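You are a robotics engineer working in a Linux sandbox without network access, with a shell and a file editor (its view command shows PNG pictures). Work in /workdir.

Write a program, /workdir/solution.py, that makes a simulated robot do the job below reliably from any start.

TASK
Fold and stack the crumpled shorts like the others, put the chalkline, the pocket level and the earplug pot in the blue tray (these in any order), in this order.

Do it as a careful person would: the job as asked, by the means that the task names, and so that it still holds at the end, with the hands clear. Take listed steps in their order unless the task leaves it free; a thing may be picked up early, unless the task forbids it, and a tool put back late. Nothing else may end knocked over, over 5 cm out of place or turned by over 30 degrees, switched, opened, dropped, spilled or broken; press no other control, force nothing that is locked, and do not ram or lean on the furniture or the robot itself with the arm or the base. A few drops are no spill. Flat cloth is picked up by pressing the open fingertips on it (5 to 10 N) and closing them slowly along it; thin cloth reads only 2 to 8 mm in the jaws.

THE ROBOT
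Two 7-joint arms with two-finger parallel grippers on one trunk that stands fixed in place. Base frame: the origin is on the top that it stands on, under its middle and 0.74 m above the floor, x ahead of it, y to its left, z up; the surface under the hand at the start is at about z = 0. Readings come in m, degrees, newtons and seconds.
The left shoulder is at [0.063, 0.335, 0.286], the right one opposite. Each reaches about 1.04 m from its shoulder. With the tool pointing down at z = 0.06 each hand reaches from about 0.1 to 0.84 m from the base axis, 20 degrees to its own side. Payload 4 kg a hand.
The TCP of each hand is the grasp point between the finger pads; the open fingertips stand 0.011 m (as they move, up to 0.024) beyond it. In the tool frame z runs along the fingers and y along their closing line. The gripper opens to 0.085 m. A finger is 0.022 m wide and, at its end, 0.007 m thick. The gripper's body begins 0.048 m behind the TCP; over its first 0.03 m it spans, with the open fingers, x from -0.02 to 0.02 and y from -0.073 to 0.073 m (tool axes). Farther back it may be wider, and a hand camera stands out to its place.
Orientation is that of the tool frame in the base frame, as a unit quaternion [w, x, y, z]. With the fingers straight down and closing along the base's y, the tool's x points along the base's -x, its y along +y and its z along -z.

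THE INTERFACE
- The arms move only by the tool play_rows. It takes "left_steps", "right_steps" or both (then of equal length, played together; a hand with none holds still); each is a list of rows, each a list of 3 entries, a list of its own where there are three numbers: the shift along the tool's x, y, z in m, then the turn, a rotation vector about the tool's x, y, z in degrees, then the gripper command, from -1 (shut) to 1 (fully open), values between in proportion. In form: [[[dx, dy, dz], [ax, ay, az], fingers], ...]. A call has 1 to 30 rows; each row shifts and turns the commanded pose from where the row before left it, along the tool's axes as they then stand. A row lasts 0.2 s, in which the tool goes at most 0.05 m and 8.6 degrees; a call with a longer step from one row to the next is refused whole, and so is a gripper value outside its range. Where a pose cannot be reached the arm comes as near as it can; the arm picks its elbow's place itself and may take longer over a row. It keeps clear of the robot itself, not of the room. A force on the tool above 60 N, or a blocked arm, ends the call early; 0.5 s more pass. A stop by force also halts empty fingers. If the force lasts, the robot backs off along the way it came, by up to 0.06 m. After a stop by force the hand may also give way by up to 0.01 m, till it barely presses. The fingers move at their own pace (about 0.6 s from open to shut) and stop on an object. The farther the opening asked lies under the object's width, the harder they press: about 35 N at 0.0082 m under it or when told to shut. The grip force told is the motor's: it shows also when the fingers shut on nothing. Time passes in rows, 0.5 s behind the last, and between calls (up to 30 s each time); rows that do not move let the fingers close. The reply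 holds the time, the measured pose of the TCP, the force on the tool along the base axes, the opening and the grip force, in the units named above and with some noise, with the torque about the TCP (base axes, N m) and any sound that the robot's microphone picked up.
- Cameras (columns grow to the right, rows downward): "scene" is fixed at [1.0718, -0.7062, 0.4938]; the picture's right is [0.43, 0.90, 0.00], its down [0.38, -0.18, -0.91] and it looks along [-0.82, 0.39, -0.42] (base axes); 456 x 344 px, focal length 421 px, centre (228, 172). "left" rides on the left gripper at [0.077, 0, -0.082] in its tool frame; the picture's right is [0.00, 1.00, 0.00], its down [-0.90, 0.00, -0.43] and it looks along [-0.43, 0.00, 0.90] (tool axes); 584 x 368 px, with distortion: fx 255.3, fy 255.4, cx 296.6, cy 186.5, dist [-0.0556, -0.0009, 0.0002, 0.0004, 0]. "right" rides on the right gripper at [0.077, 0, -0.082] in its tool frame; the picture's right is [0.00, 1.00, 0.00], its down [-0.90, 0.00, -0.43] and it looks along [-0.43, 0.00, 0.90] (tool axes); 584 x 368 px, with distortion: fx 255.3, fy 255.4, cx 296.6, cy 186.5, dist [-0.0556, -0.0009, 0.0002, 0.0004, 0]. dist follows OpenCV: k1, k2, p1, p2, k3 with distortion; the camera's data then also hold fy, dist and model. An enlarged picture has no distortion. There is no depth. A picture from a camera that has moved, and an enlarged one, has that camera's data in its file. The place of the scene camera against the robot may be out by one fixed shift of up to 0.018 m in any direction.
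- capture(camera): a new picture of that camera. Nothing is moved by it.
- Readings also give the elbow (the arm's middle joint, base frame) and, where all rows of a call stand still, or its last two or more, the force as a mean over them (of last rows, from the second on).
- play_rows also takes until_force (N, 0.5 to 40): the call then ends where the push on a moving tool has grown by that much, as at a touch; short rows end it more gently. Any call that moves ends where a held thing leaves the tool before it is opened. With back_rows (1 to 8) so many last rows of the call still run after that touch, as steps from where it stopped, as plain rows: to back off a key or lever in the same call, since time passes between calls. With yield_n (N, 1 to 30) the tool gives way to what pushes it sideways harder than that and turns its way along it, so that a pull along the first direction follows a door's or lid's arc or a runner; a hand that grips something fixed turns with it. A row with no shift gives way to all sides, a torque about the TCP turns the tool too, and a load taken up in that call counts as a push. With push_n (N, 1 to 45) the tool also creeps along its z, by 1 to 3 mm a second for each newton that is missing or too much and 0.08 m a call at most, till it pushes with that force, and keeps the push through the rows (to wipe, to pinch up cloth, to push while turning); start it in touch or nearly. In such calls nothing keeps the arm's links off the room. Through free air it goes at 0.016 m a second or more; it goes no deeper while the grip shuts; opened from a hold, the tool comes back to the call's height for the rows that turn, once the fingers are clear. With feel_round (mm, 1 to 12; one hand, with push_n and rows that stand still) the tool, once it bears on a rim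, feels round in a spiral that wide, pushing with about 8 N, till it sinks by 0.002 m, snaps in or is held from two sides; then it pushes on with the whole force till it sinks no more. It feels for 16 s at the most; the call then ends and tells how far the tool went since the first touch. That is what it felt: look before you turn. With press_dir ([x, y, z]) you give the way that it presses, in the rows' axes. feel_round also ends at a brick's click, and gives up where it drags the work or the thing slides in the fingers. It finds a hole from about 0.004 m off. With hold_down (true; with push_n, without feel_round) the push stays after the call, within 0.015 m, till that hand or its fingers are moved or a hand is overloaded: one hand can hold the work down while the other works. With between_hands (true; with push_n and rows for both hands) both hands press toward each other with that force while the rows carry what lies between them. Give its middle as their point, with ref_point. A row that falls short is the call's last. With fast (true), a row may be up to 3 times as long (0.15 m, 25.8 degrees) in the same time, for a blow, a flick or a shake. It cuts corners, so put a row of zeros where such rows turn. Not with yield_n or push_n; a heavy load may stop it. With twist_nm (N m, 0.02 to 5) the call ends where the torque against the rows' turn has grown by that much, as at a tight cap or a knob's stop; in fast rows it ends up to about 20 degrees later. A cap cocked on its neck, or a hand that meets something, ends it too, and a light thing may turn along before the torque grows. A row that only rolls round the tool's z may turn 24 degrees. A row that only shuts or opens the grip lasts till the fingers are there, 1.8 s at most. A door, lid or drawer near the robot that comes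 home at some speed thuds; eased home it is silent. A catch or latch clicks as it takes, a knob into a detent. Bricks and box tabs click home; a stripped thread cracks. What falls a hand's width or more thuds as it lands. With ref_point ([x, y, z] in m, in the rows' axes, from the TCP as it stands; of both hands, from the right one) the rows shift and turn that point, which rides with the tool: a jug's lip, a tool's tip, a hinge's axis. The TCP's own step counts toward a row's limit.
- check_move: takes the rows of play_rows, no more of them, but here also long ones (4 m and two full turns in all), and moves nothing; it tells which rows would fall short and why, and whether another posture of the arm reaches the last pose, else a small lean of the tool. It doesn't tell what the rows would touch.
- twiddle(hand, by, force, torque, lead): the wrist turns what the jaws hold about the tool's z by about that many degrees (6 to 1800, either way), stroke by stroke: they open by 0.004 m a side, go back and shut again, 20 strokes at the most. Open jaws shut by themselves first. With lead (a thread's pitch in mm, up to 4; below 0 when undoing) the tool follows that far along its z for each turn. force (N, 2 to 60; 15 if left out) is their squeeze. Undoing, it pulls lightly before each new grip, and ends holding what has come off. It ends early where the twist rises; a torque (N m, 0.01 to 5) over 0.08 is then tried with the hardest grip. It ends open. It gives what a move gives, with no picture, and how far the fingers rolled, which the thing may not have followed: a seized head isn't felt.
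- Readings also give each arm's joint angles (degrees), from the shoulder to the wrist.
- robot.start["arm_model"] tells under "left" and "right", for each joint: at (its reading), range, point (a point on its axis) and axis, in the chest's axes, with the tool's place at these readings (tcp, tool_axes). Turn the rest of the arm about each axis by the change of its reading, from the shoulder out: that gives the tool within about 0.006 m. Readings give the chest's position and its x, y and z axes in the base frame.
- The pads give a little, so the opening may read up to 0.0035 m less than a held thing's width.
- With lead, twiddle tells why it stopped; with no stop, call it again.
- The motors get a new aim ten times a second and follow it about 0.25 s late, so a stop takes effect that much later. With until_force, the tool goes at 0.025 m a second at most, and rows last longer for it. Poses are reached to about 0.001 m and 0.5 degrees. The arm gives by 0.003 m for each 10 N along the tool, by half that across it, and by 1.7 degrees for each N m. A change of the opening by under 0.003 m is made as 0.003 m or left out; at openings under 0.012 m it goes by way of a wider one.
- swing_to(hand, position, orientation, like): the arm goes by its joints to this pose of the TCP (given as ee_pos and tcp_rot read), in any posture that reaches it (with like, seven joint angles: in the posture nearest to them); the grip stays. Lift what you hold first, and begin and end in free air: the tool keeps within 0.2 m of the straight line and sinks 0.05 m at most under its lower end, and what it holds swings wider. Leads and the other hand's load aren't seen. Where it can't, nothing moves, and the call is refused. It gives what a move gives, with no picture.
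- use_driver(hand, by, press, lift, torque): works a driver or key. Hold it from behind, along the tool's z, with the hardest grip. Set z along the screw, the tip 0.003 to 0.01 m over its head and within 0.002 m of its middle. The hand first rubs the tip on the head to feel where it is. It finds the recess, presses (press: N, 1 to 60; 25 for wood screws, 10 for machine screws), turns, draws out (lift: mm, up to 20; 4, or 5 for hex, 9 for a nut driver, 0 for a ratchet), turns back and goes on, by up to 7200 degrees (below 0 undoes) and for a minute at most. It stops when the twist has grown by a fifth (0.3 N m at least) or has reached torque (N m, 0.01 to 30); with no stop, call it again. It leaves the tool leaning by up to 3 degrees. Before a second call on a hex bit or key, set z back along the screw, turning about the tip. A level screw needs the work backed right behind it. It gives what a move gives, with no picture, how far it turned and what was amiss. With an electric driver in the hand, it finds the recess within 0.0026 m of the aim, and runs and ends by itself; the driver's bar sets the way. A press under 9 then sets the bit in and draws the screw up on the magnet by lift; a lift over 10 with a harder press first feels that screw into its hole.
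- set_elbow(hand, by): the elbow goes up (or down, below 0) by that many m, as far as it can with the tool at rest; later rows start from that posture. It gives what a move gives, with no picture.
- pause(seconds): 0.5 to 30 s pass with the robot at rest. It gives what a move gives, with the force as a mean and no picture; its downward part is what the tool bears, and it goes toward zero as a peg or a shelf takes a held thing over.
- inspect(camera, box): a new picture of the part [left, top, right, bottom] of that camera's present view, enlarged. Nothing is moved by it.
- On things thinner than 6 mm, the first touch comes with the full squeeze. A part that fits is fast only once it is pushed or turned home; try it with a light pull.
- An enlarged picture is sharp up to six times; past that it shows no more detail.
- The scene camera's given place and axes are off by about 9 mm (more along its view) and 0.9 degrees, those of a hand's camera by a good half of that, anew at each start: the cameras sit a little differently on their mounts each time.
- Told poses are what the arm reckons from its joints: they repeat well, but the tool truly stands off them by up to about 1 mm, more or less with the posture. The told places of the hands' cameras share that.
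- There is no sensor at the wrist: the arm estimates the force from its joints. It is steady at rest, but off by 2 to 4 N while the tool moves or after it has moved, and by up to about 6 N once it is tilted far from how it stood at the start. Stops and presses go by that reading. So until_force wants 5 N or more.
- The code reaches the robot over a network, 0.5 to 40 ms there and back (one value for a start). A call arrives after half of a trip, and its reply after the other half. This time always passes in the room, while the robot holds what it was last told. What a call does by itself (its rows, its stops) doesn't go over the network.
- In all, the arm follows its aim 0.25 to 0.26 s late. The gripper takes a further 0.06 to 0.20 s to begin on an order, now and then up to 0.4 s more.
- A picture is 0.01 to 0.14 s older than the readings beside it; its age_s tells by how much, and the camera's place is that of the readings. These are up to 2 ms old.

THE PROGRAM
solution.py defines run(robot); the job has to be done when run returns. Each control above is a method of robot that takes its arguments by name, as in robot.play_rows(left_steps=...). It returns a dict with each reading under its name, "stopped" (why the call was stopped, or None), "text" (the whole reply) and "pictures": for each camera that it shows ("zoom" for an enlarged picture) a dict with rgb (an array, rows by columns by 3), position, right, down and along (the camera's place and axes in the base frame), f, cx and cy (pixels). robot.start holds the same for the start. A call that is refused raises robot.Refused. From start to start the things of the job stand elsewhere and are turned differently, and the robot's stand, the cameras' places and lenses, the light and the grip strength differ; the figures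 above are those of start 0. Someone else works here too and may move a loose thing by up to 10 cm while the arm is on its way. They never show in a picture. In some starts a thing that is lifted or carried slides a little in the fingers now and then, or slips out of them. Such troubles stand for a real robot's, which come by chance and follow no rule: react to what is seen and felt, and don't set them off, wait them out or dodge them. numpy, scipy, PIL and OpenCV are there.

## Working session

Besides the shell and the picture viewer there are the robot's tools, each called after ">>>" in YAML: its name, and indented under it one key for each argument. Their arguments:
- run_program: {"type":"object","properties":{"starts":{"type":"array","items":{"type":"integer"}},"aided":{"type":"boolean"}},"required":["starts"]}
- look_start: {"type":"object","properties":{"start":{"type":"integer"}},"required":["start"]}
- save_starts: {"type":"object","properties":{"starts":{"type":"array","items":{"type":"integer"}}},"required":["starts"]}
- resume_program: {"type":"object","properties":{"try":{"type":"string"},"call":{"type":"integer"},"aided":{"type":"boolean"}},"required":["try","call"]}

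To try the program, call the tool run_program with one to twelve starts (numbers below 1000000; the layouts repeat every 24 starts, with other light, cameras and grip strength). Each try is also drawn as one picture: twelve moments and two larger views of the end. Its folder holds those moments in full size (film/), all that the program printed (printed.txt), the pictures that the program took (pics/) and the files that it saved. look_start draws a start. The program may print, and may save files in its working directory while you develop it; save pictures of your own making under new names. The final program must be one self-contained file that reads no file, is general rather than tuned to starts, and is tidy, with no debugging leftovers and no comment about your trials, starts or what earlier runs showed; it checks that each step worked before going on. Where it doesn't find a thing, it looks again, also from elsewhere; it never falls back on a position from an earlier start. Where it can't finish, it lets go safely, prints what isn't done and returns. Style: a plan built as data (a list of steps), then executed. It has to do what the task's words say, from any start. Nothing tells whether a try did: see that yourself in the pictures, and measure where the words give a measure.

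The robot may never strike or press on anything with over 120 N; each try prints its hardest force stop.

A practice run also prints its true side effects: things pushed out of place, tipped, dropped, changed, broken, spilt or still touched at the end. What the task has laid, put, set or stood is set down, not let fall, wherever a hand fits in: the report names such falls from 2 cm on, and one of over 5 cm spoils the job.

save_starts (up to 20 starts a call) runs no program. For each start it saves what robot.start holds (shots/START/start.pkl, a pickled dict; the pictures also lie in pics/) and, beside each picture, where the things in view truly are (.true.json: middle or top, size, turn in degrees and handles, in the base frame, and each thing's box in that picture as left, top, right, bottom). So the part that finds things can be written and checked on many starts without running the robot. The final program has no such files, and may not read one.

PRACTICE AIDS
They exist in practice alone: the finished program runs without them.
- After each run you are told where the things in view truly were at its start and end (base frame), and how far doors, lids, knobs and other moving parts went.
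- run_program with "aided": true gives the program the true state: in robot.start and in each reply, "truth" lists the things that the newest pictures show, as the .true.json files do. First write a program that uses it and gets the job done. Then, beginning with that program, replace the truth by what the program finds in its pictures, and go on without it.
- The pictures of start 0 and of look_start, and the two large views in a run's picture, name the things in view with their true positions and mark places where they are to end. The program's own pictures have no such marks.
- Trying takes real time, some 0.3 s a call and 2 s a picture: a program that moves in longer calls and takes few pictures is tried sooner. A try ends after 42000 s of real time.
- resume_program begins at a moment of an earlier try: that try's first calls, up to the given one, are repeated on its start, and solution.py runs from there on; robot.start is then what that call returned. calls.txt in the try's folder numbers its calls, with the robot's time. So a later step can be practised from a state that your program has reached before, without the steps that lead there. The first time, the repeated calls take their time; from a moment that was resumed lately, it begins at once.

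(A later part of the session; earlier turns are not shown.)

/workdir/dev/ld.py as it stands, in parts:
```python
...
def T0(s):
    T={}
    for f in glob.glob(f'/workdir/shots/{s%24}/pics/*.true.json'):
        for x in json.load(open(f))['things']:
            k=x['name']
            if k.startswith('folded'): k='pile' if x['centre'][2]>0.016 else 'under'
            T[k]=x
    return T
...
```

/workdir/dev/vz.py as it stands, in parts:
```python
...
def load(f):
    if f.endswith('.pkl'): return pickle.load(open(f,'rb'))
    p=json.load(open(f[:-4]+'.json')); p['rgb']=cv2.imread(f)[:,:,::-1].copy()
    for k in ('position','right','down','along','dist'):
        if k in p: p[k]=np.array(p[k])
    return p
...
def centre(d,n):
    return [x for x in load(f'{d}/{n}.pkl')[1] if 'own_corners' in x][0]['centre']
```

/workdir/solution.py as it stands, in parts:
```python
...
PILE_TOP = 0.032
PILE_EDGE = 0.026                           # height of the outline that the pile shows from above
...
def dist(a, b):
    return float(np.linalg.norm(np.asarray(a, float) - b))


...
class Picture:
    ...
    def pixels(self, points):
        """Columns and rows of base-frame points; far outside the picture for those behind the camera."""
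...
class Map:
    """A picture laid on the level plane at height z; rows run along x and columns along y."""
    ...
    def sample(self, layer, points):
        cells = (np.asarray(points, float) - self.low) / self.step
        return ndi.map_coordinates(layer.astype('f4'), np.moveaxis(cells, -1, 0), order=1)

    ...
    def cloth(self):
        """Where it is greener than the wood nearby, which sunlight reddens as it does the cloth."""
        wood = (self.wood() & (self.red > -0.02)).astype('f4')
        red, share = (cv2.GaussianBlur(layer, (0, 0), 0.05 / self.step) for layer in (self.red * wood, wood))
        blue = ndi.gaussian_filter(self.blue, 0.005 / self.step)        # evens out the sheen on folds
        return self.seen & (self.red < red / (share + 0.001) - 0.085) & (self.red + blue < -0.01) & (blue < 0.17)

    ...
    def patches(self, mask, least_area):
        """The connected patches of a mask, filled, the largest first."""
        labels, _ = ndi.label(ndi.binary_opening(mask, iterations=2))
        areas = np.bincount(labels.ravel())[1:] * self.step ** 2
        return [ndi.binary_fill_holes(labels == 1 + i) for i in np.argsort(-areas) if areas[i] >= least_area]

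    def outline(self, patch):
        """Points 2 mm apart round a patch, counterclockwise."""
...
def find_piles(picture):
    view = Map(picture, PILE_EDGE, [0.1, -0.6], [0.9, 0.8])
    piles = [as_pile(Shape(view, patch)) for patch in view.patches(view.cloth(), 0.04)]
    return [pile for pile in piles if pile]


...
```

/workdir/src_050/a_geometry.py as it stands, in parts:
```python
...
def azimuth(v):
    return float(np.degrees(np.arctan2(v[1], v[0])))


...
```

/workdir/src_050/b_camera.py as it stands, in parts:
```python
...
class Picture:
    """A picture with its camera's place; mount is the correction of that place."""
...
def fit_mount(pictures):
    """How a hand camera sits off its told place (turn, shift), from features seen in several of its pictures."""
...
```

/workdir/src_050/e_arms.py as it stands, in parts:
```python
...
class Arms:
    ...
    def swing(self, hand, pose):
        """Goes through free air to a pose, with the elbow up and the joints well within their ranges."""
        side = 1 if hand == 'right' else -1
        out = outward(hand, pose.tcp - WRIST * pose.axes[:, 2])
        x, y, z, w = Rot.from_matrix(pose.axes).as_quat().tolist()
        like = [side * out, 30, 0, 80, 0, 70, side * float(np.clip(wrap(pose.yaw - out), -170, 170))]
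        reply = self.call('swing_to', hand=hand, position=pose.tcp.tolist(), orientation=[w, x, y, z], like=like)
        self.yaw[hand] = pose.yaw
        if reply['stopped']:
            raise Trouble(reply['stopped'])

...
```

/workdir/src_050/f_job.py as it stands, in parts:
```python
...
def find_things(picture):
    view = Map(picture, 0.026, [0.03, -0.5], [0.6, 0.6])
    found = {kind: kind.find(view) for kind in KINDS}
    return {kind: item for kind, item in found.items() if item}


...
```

View /workdir/v/a.png

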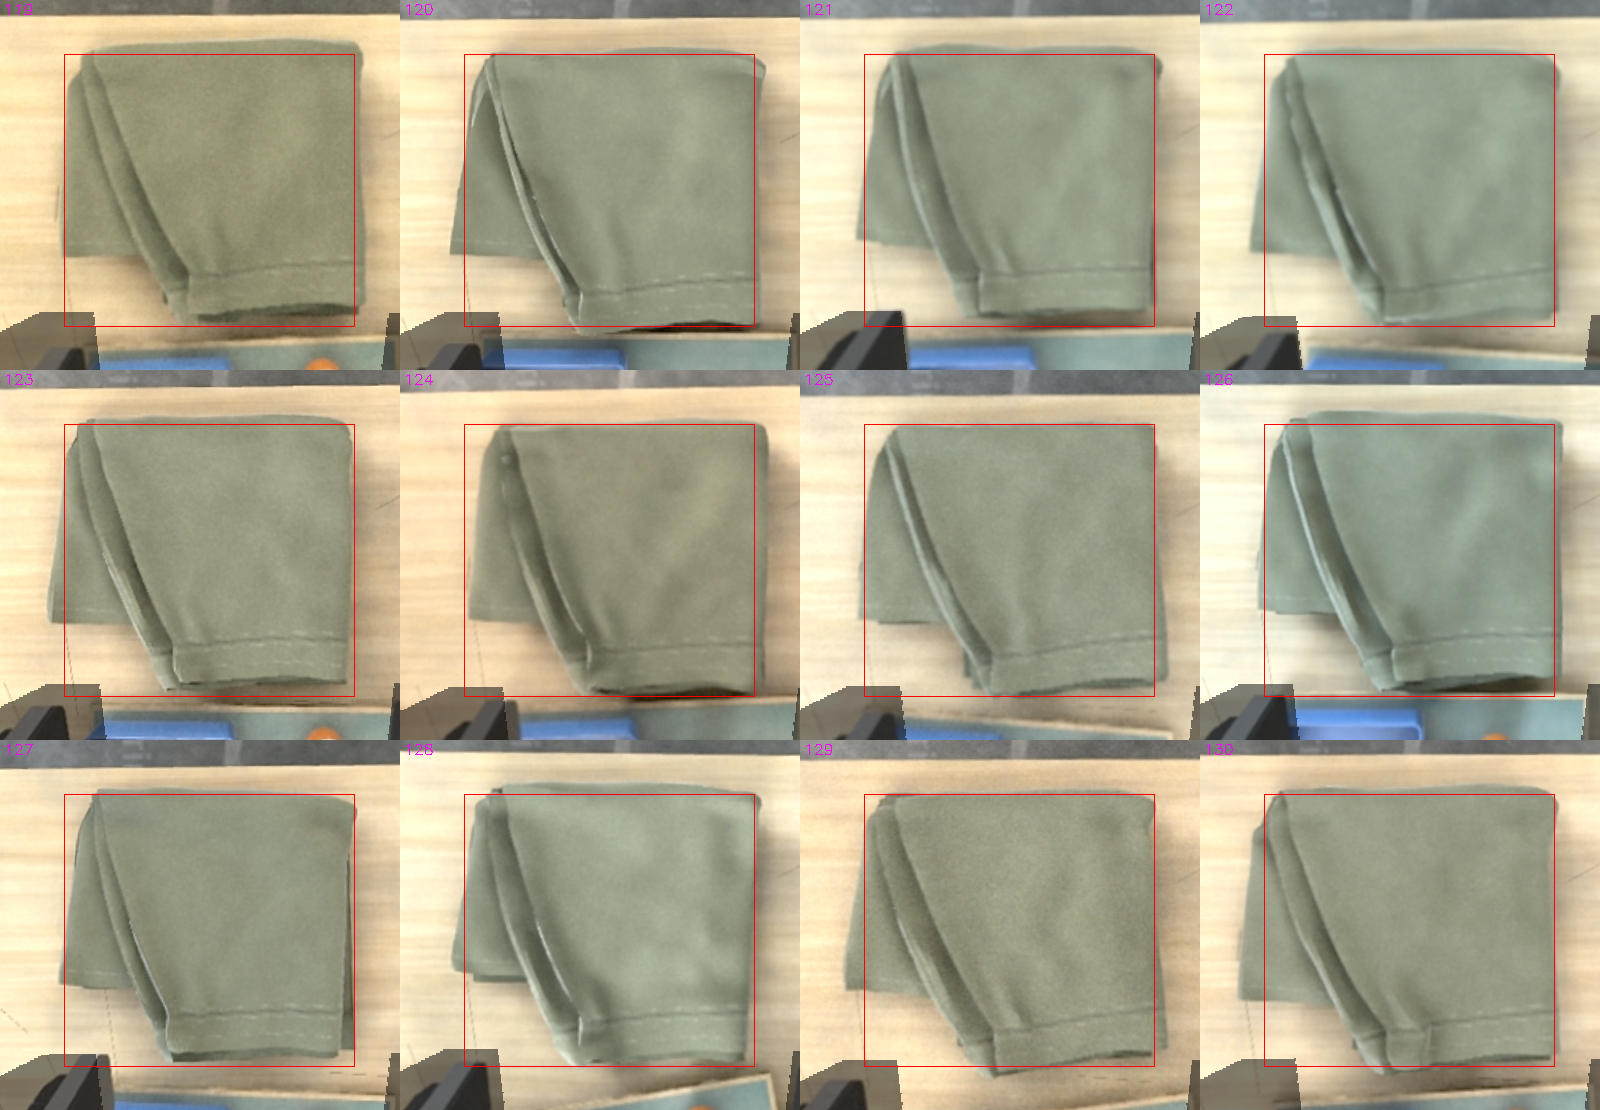

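View /workdir/v/b.png

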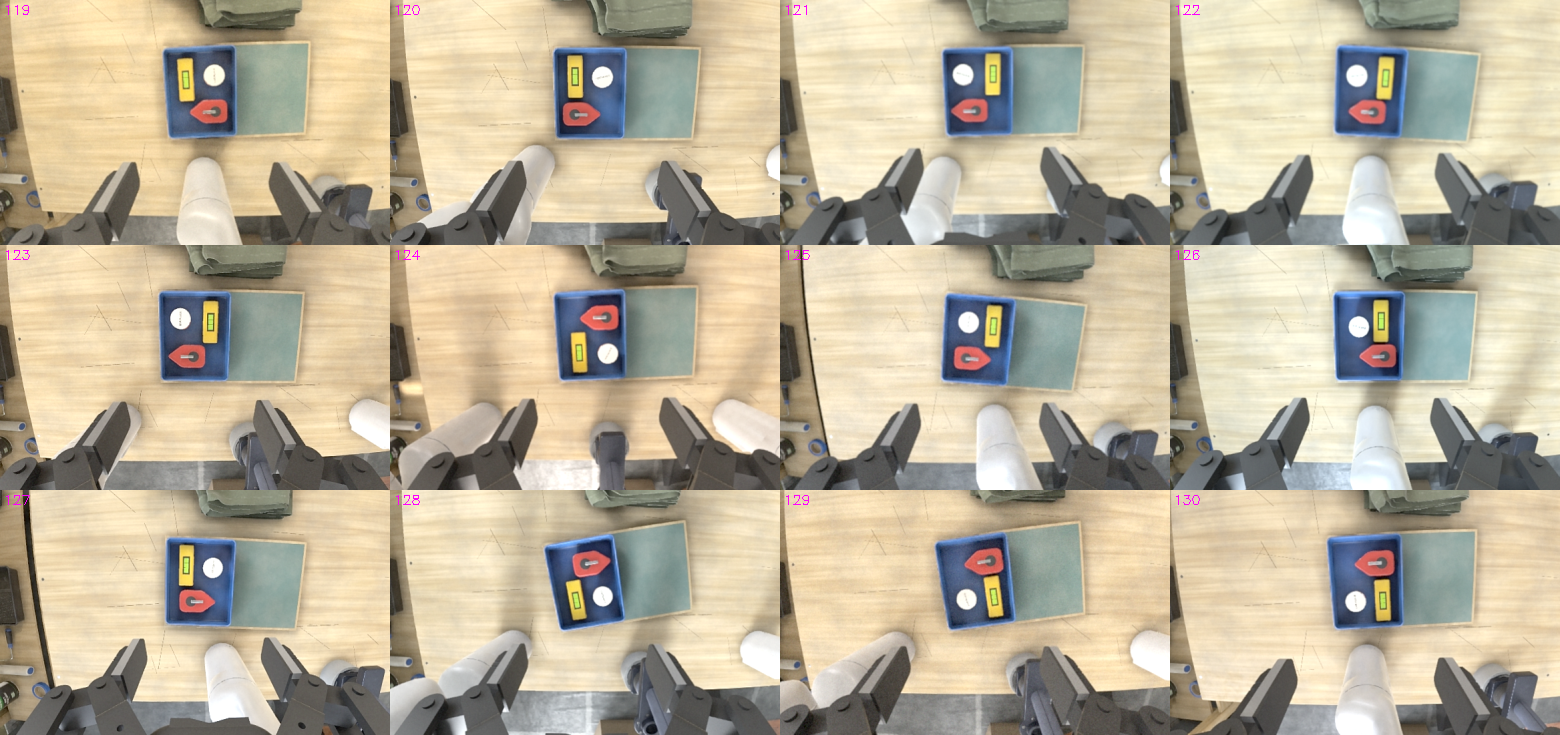

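```bash
cd /workdir && head -c 900 runs/050_start119/calls.txt; echo; for s in 119 120 121 122 123 124 125 126 127 128 129 130; do echo "== $s: $(grep -ci 'thud\|slip\|left the\|refus' runs/050_start$s/calls.txt)"; done; ls runs/050_start119; for s in 119 122 127 128 123; do echo "== $s"; awk '{print $3}' runs/050_start$s/calls.txt | tail -105 | tr '\n' ' ' | sed 's/play_rows/p/g; s/swing_to/S/g; s/capture/C/g; s/inspect/I/g'; echo; done; cat dev/story.py | head -30
```

```text
1 13.4 s swing_to
2 13.4 s capture
3 16.0 s swing_to
4 16.0 s capture
5 24.9 s swing_to
6 24.9 s capture
7 30.7 s swing_to
8 30.7 s capture
9 33.0 s swing_to
10 33.0 s capture
11 37.5 s swing_to
12 41.4 s swing_to
13 41.4 s capture
14 44.0 s swing_to
15 44.0 s capture
16 52.9 s swing_to
17 52.9 s capture
18 58.7 s swing_to
19 58.7 s capture
20 60.9 s swing_to
21 61.0 s capture
22 63.7 s swing_to
23 67.2 s swing_to
24 67.2 s capture
25 70.6 s swing_to
26 70.6 s capture
27 75.2 s swing_to
28 77.1 s swing_to
29 77.1 s capture
30 77.2 s inspect
31 79.7 s swing_to
32 79.7 s capture
33 82.4 s swing_to
34 82.5 s capture
35 88.9 s swing_to
36 88.9 s capture
37 90.2 s play_rows
38 91.1 s play_rows
39 93.8 s play_rows
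40 100.3 s play_rows
41 104.8 s play_rows
42 106.3 s play_rows
43 108.0 s play_rows
44 109.5 s play_rows
45 115.5 s swing_to
46 115.5 s capture
47 115.6 s inspect
48 118.8 s swing_to
== 119: 0
== 120: 0
== 121: 0
== 122: 0
== 123: 0
== 124: 0
== 125: 0
== 126: 0
== 127: 0
== 128: 0
== 129: 0
== 130: 0
calls.txt
film
film.png
pics
printed.txt
solution.py
== 119
s s s s s s s s s s s s s s s s s s s s s s s s s s s s s s s s s s s s s s s s s s s s s s s s s s s s s s s s s s s s s s s s s s s s s s s s s s s s s s s s s s s s s s s s s s s s s s s s s s s s s s s s s 
== 122
s s s s s s s s s s s s s s s s s s s s s s s s s s s s s s s s s s s s s s s s s s s s s s s s s s s s s s s s s s s s s s s s s s s s s s s s s s s s s s s s s s s s s s s s s s s s s s s s s s s s s s s s s 
== 127
s s s s s s s s s s s s s s s s s s s s s s s s s s s s s s s s s s s s s s s s s s s s s s s s s s s s s s s s s s s s s s s s s s s s s s s s s s s s s s s s s s s s s s s s s s s s s s s s s s s s s s s s s 
== 128
s s s s s s s s s s s s s s s s s s s s s s s s s s s s s s s s s s s s s s s s s s s s s s s s s s s s s s s s s s s s s s s s s s s s s s s s s s s s s s s s s s s s s s s s s s s s s s s s s s s s s s s s s 
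== 123
s s s s s s s s s s s s s s s s s s s s s s s s s s s s s s s s s s s s s s s s s s s s s s s s s s s s s s s s s s s s s s s s s s s s s s s s s s s s s s s s s s s s s s s s s s s s s s s s s s s s s s s s s 
"""story.py RUN START first n : overhead views of the folding -> v/a.png"""
exec(open('dev/ld.py').read())
run,s,first,n=map(int,sys.argv[1:5])
def L(f,m=np.zeros(6)):
    d=json.load(open(f[:-3]+'json')); d['rgb']=np.ascontiguousarray(cv2.imread(f)[:,:,::-1]); return Picture(d,m)
fs=sorted(glob.glob(f'runs/{run:03d}_start{s}/pics/*.png'))[3:]
z=[i for i,f in enumerate(fs) if 'zoom' in f][-1]; c=np.array(T0(s)['pile']['centre'][:2]); ims=[]
for f in fs[12:z]:
    if 'zoom' in f: continue
    p=L(f)
    if p.eye[2]<0.4: continue
    ims.append(draw(Map(p,0.01,c+[-0.42,-0.85],c+[0.24,0.2],0.0033),p,[],[],os.path.basename(f)[:-4],1))
print(len(ims)); tile(ims[first:first+n],5)
```

```bash
cd /workdir && for s in 119 120 121 122 123 124 125 126 127 128 129 130; do echo -n "$s "; awk '{print $4}' runs/050_start$s/calls.txt | tail -n +27 | tr -d '\n' | sed 's/play_rows/p/g; s/swing_to/S/g; s/capture/C/g; s/inspect/I/g'; echo; done; for s in 119 122 127 128; do ls runs/050_start$s/pics/*.png | xargs -n1 basename | tail -n +28 | tr '\n' ' ' | sed 's/.png//g'; echo; done; cat dev/seq.py
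```

```text
119 SSCISCSCSCppppppppSCISSSCCpppppppppSpppppSCSCppppppppSSCSSCSSppppppppSSCISCSCSSpCpppppppppppSSCSCSSpCppppppppppppppSSCSCSCSpCppppppppppppppSCSCSCSSpCpppppppppppppSSCSCS
120 SSCISCSCSCppppppppSCISSSCCppppppppppppSpppppSCSCppppppppSSCSSCSSppppppppSSCISCSCSSpCppppppppppppppSSCSCSCSSpCppppppppppppppSSCSCSCSSpCpppppppppppppSSCSCS
121 SSCISCSCSCppppppppSCISSSCCpppppppppSpppppSCSCppppppppSSCSSCSSppppppppSSCISCSCSSpCppppppppppppppSSCSCSCSpCppppppppppppppSCSCSCSSpCpppppppppppppSSCSCS
122 SSCISCSCSCppppppppSCISSSCCpppppppppSpppppSCSCppppppppSSCSSCSSppppppppSSCISCSCSSpCppppppppppppppSSCSCSCSSpCppppppppppppppSSCSCSCSSpCppppppppppSSCSCSSpCpppppppppppppSSCSCS
123 SSCISCSCSCppppppppSCISSSCCpppppppppSpppppSCSCppppppppSSCSSCSSppppppppSSCISCSCSSpCppppppppppppppSSCSCSSCSSpCppppppppppppppSCSCSCSpCpppppppppppppSCSCS
124 SSCISCSCSCppppppppSCISSSCCpppppppppSpppppSCSCppppppppSSCSSCSSppppppppSSCISCSSCSSpCppppppppppppppSCSCSSCSSpCppppppppppppppSCSCSSCSSpCpppppppppppppSCSCS
125 SSCISCSCSCppppppppSCISSSCCpppppppppSpppppSCSCppppppppSSCSSCSSppppppppSSCISCSCSCSSpCppppppppppppppSSCSCSCSpCppppppppppppppSCSCSCSpCppppppppppppppSCSCS
126 SSCISCSCSCppppppppSCISSSCCpppppppppSpppppSCSCppppppppSSCSSCSSppppppppSSCISCSCSSpCppppppppppppppSSCSCSCSSpCppppppppppppppSSCSCSCSSpCpppppppppppppSSCSCS
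127 SSCISCSCSCppppppppSCISSSCCpppppppppSpppppSCSCppppppppSSCSSCSSppppppppSSCISCSCSSpCppppppppppppppSSCSCSCSpCpppppppppppSCSCSpCppppppppppppppSCSCSCSSpCpppppppppppppSSCSCS
128 SSCISCSCSCppppppppSCISSSCCpppppppppSpppppSCSCppppppppSSCSSCSSppppppppSSCISCSCSCSpCppppppppppppSCSCSpCppppppppppppppSCSCSSCSpCppppppppppppppSSCSCSCSSpCpppppppppppppSSCSCS
129 SSCISCSCSCppppppppSCISSSCCpppppppppSpppppSCSCppppppppSSCSSCSCSSppppppppSSCISCSCSCSpCppppppppppppppSCSCSSCSSpCppppppppppppppSCSCSCSSpCpppppppppppppSSCSCS
130 SSCISCSCSCppppppppSCISSSCCpppppppppSpppppSCSCppppppppSSCSSCSSpppppppppppSSCISCSCSSpCppppppppppppppSSCSCSCSSpCppppppppppppppSSCSCSCSSpCpppppppppppppSSCSCS
109_right 125_left 126_zoom 128_left 131_left 135_right 151_left 153_left 158_right 176_left 178_left 181_left 184_left 201_left 203_left 205_left 210_right 227_left 229_left 
108_right 124_left 125_zoom 127_left 129_left 134_right 153_left 155_left 158_left 162_right 181_left 183_left 185_left 190_right 204_left 206_left 211_right 228_left 230_left 
109_right 125_left 126_zoom 128_left 131_left 135_right 154_left 156_left 159_left 162_left 176_left 178_left 182_left 199_left 201_left 203_left 208_right 225_left 227_left 
109_right 125_left 126_zoom 128_left 130_left 132_left 135_left 150_left 152_left 156_left 173_left 175_left 179_right 182_right 201_left 203_left 205_left 210_right 227_left 229_left 
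"""seq.py RUN start:pic,pic ... : raw pictures in rows -> v/a.png"""
exec(open('dev/ld.py').read())
run=int(sys.argv[1]); ims=[]
def L(f):
    d=json.load(open(f[:-3]+'json')); d['rgb']=cv2.imread(f)[:,:,::-1]; return Picture(d)
for a in sys.argv[2:]:
    s,ns=a.split(':')
    for n in ns.split(','):
        f=glob.glob(f'runs/{run:03d}_start{s}/pics/{int(n):03d}_*.png')[0]
        ims.append(raw(L(f),f'{s} {os.path.basename(f)}',390))
tile(ims,4)
```

```bash
cd /workdir && python3 dev/seq.py 050 119:131,135,151,153 122:185,190,204,206 127:159,162,176,178 128:132,135,150,152; python3 - <<'EOF'
exec(open('/workdir/dev/ld.py').read())
def L(f,m=np.zeros(6)):
    d=json.load(open(f[:-3]+'json')); d['rgb']=np.ascontiguousarray(cv2.imread(f)[:,:,::-1]); return Picture(d,m)
for s,ns in {119:(131,151,153),122:(185,204,206),127:(159,176,178),128:(132,150,152)}.items():
    fs=sorted(glob.glob(f'runs/050_start{s}/pics/*.png'))[3:]
    mount=fit_mount([L(f) for f in fs if 'left' in f][:5])
    for n in ns:
        f=glob.glob(f'runs/050_start{s}/pics/{n:03d}_*.png')[0]
        print(s,n,{k.name:(i.centre.round(3).tolist(),None if i.way is None else round(azimuth(i.way))) for k,i in find_things(L(f,mount)).items()})
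EOF
sed -n 104,123p runs/050_start119/calls.txt | tr '\n' ';'; echo; sed -n 155,172p runs/050_start122/calls.txt | tr '\n' ';'; echo; sed -n 128,146p runs/050_start127/calls.txt | tr '\n' ';'; echo; sed -n 105,124p runs/050_start128/calls.txt | tr '\n' ';'
```

```text
119 131 {'chalkline': ([0.26, 0.178], 90), 'pocket level': ([0.296, 0.087], 156), 'earplug pot': ([0.346, 0.17], None)}
119 151 {'chalkline': ([0.26, 0.177], 90), 'pocket level': ([0.296, 0.088], 156), 'earplug pot': ([0.345, 0.166], None)}
119 153 {'chalkline': ([0.261, 0.178], 90), 'pocket level': ([0.296, 0.086], 156), 'earplug pot': ([0.346, 0.17], None)}
122 185 {'chalkline': ([0.222, 0.34], 87), 'pocket level': ([0.296, 0.296], 175), 'earplug pot': ([0.162, 0.11], None)}
122 204 {'chalkline': ([0.221, 0.337], 88), 'pocket level': ([0.297, 0.295], 174), 'earplug pot': ([0.156, 0.102], None)}
122 206 {'chalkline': ([0.222, 0.34], 86), 'pocket level': ([0.295, 0.296], 175), 'earplug pot': ([0.161, 0.108], None)}
127 159 {'chalkline': ([0.219, 0.399], 89), 'pocket level': ([0.22, 0.136], -142), 'earplug pot': ([0.328, 0.219], None)}
127 176 {'chalkline': ([0.218, 0.395], 88), 'pocket level': ([0.219, 0.14], -139), 'earplug pot': ([0.324, 0.211], None)}
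127 178 {'chalkline': ([0.219, 0.398], 88), 'pocket level': ([0.22, 0.136], -141), 'earplug pot': ([0.328, 0.219], None)}
128 132 {'chalkline': ([0.185, -0.011], 152), 'pocket level': ([0.29, -0.099], 138), 'earplug pot': ([0.328, -0.012], None)}
128 150 {'chalkline': ([0.252, -0.022], 146), 'pocket level': ([0.289, -0.095], 137), 'earplug pot': ([0.324, -0.016], None)}
128 152 {'chalkline': ([0.253, -0.023], 151), 'pocket level': ([0.291, -0.097], 136), 'earplug pot': ([0.327, -0.011], None)}
104 260.0 s swing_to;105 265.6 s swing_to;106 266.6 s play_rows;107 266.6 s capture;108 267.9 s play_rows;109 268.6 s play_rows;110 271.8 s play_rows;111 272.6 s play_rows;112 273.7 s play_rows;113 274.8 s play_rows;114 276.1 s play_rows;115 277.4 s play_rows;116 278.5 s play_rows;117 279.8 s play_rows;118 280.7 s play_rows;119 286.1 s swing_to;120 289.0 s swing_to;121 289.0 s capture;122 293.4 s swing_to;123 293.4 s capture;
155 377.4 s swing_to;156 378.3 s play_rows;157 378.3 s capture;158 379.6 s play_rows;159 380.4 s play_rows;160 383.4 s play_rows;161 384.1 s play_rows;162 385.2 s play_rows;163 386.6 s play_rows;164 388.1 s play_rows;165 389.8 s play_rows;166 391.5 s play_rows;167 392.4 s play_rows;168 398.6 s swing_to;169 401.4 s swing_to;170 401.4 s capture;171 407.7 s swing_to;172 407.7 s capture;
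128 309.5 s capture;129 314.0 s swing_to;130 314.9 s play_rows;131 314.9 s capture;132 316.3 s play_rows;133 317.2 s play_rows;134 319.9 s play_rows;135 320.6 s play_rows;136 322.2 s play_rows;137 323.1 s play_rows;138 324.3 s play_rows;139 325.6 s play_rows;140 327.1 s play_rows;141 328.6 s play_rows;142 329.6 s play_rows;143 336.7 s swing_to;144 336.8 s capture;145 344.0 s swing_to;146 344.0 s capture;
105 258.7 s capture;106 262.3 s swing_to;107 263.2 s play_rows;108 263.2 s capture;109 264.4 s play_rows;110 265.1 s play_rows;111 268.3 s play_rows;112 269.0 s play_rows;113 270.1 s play_rows;114 271.0 s play_rows;115 271.9 s play_rows;116 272.8 s play_rows;117 274.1 s play_rows;118 275.8 s play_rows;119 277.1 s play_rows;120 278.0 s play_rows;121 280.4 s swing_to;122 280.4 s capture;123 282.3 s swing_to;124 282.3 s capture;
```

View /workdir/v/a.png

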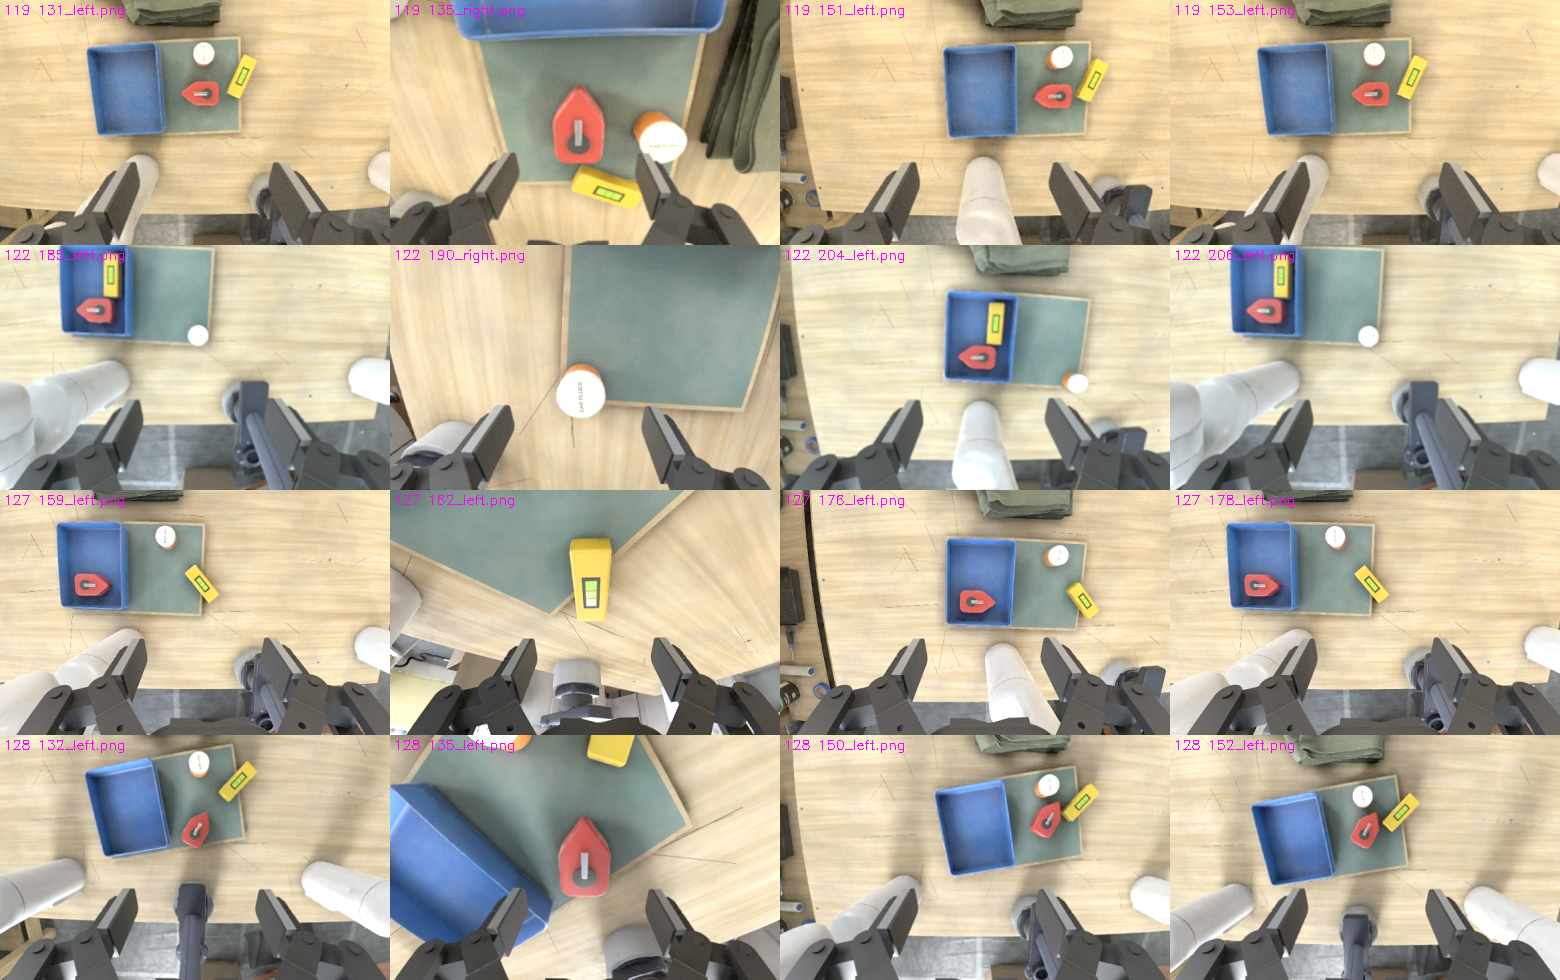

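```bash
cd /workdir && cat > dev/hull.py <<'EOF'
exec(open('dev/ld.py').read())
def L(f,m=np.zeros(6)):
    d=json.load(open(f[:-3]+'json')); d['rgb']=np.ascontiguousarray(cv2.imread(f)[:,:,::-1]); return Picture(d,m)
import matplotlib
ims=[]
for s in (122,130):
    fs=sorted(glob.glob(f'runs/050_start{s}/pics/*.png'))[3:]
    mount=fit_mount([L(f) for f in fs if 'left' in f][:5])
    z=[i for i,f in enumerate(fs) if 'zoom' in f][-1]
    c=np.array(T0(s)['pile']['centre'][:2])
    f0,pile=next((f,min(p,key=lambda q:dist(q.outline.mean(0),c))) for f in [f for f in fs[:z-1] if 'left' in f][::-1] if L(f,mount).eye[2]>0.4 and (p:=find_piles(L(f,mount))))
    mid=pile.outline.mean(0); pic=L(fs[z-1],mount)
    view=Map(pic,PILE_TOP+0.01,mid-0.3,mid+0.3)
    out=view.outline([p for p in view.patches(view.cloth(),0.03) if view.sample(p,[mid])[0]>0.5][0])
    hull=cv2.convexHull((pile.outline*1000).astype('f4'))
    d=np.array([-cv2.pointPolygonTest(hull,p.tolist(),True) for p in out*1000])
    print(s,d.max().round(1),out[d.argmax()].round(3))
    for p,zz in ((L(f0,mount),PILE_EDGE),(pic,PILE_TOP+0.01)):
        v=Map(p,zz,mid-0.2,mid+0.2,0.001)
        col,row=(a.astype('f4') for a in p.pixels(np.dstack([v.xy,np.full(v.xy.shape[:2],zz)])))
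        im=np.ascontiguousarray(cv2.remap(p.rgb,col,row,cv2.INTER_CUBIC)).astype('u1')
        px=lambda P:((np.asarray(P)-v.low)/v.step)[...,::-1].astype('i4')
        cv2.polylines(im,[px(pile.outline)],True,(255,0,0),1)
        if p is pic: cv2.circle(im,tuple(px(out[d.argmax()]).tolist()),5,(0,0,255),1)
        ims.append(im[:400,:400][::-1,::-1])
cv2.imwrite('v/a.png',np.hstack(ims)[...,::-1])
EOF
sed -i '/import matplotlib/d' dev/hull.py; python3 dev/hull.py; cmp solution.py runs/050_start130/solution.py && echo same-as-run; awk 'length>120' solution.py | wc -l; grep -n "open(\|pickle\|truth\|print(\|import \|TODO\|debug" solution.py; grep -n -i "#.*\(run \|start\|trial\|tried\|earlier\)" solution.py; python3 - <<'EOF'
import ast,re
s=open('/workdir/solution.py').read(); t=ast.parse(s)
names=[n.name for n in ast.walk(t) if isinstance(n,(ast.FunctionDef,ast.ClassDef))]+[x.id for n in t.body if isinstance(n,ast.Assign) for tg in n.targets for x in ast.walk(tg) if isinstance(x,ast.Name)]
print('unused:',[n for n in names if len(re.findall(r'\b'+n+r'\b',s))<2])
EOF
```

```text
122 14.9 [0.484 0.445]
130 13.8 [0.477 0.433]
same-as-run
0
5:from collections import namedtuple
6:from contextlib import suppress
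7:from itertools import product
9:import cv2
10:import numpy as np
11:from scipy import ndimage as ndi
12:from scipy.spatial.transform import Rotation as Rot, Slerp
1396:                print(f'Stopped: {trouble}. Not done: ' + '; '.join(s.name for s in PLAN[index:]) + '.')
unused: []
```

View /workdir/v/a.png

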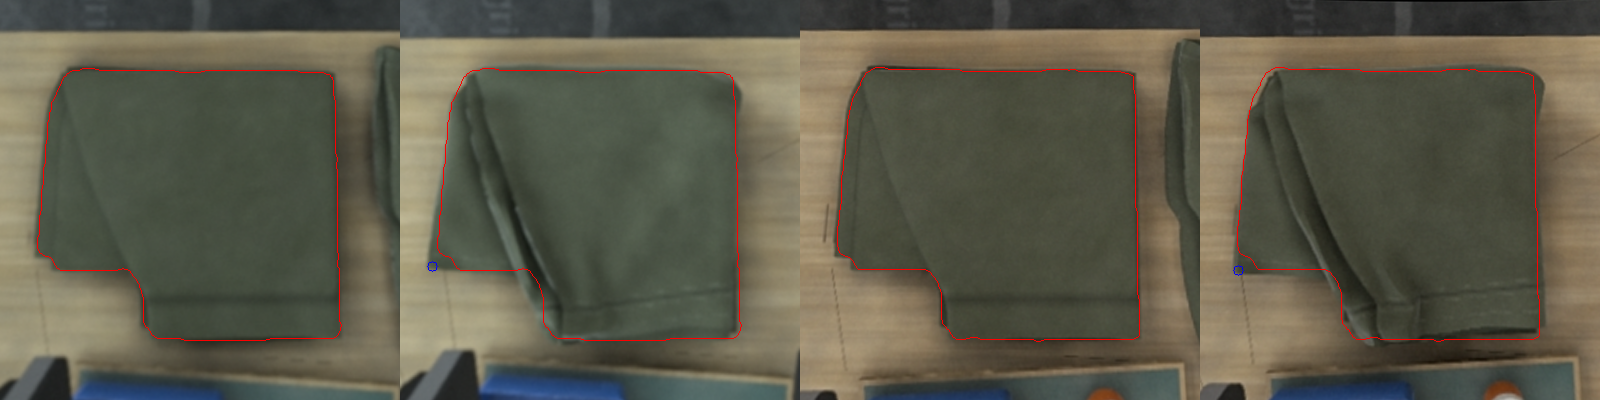

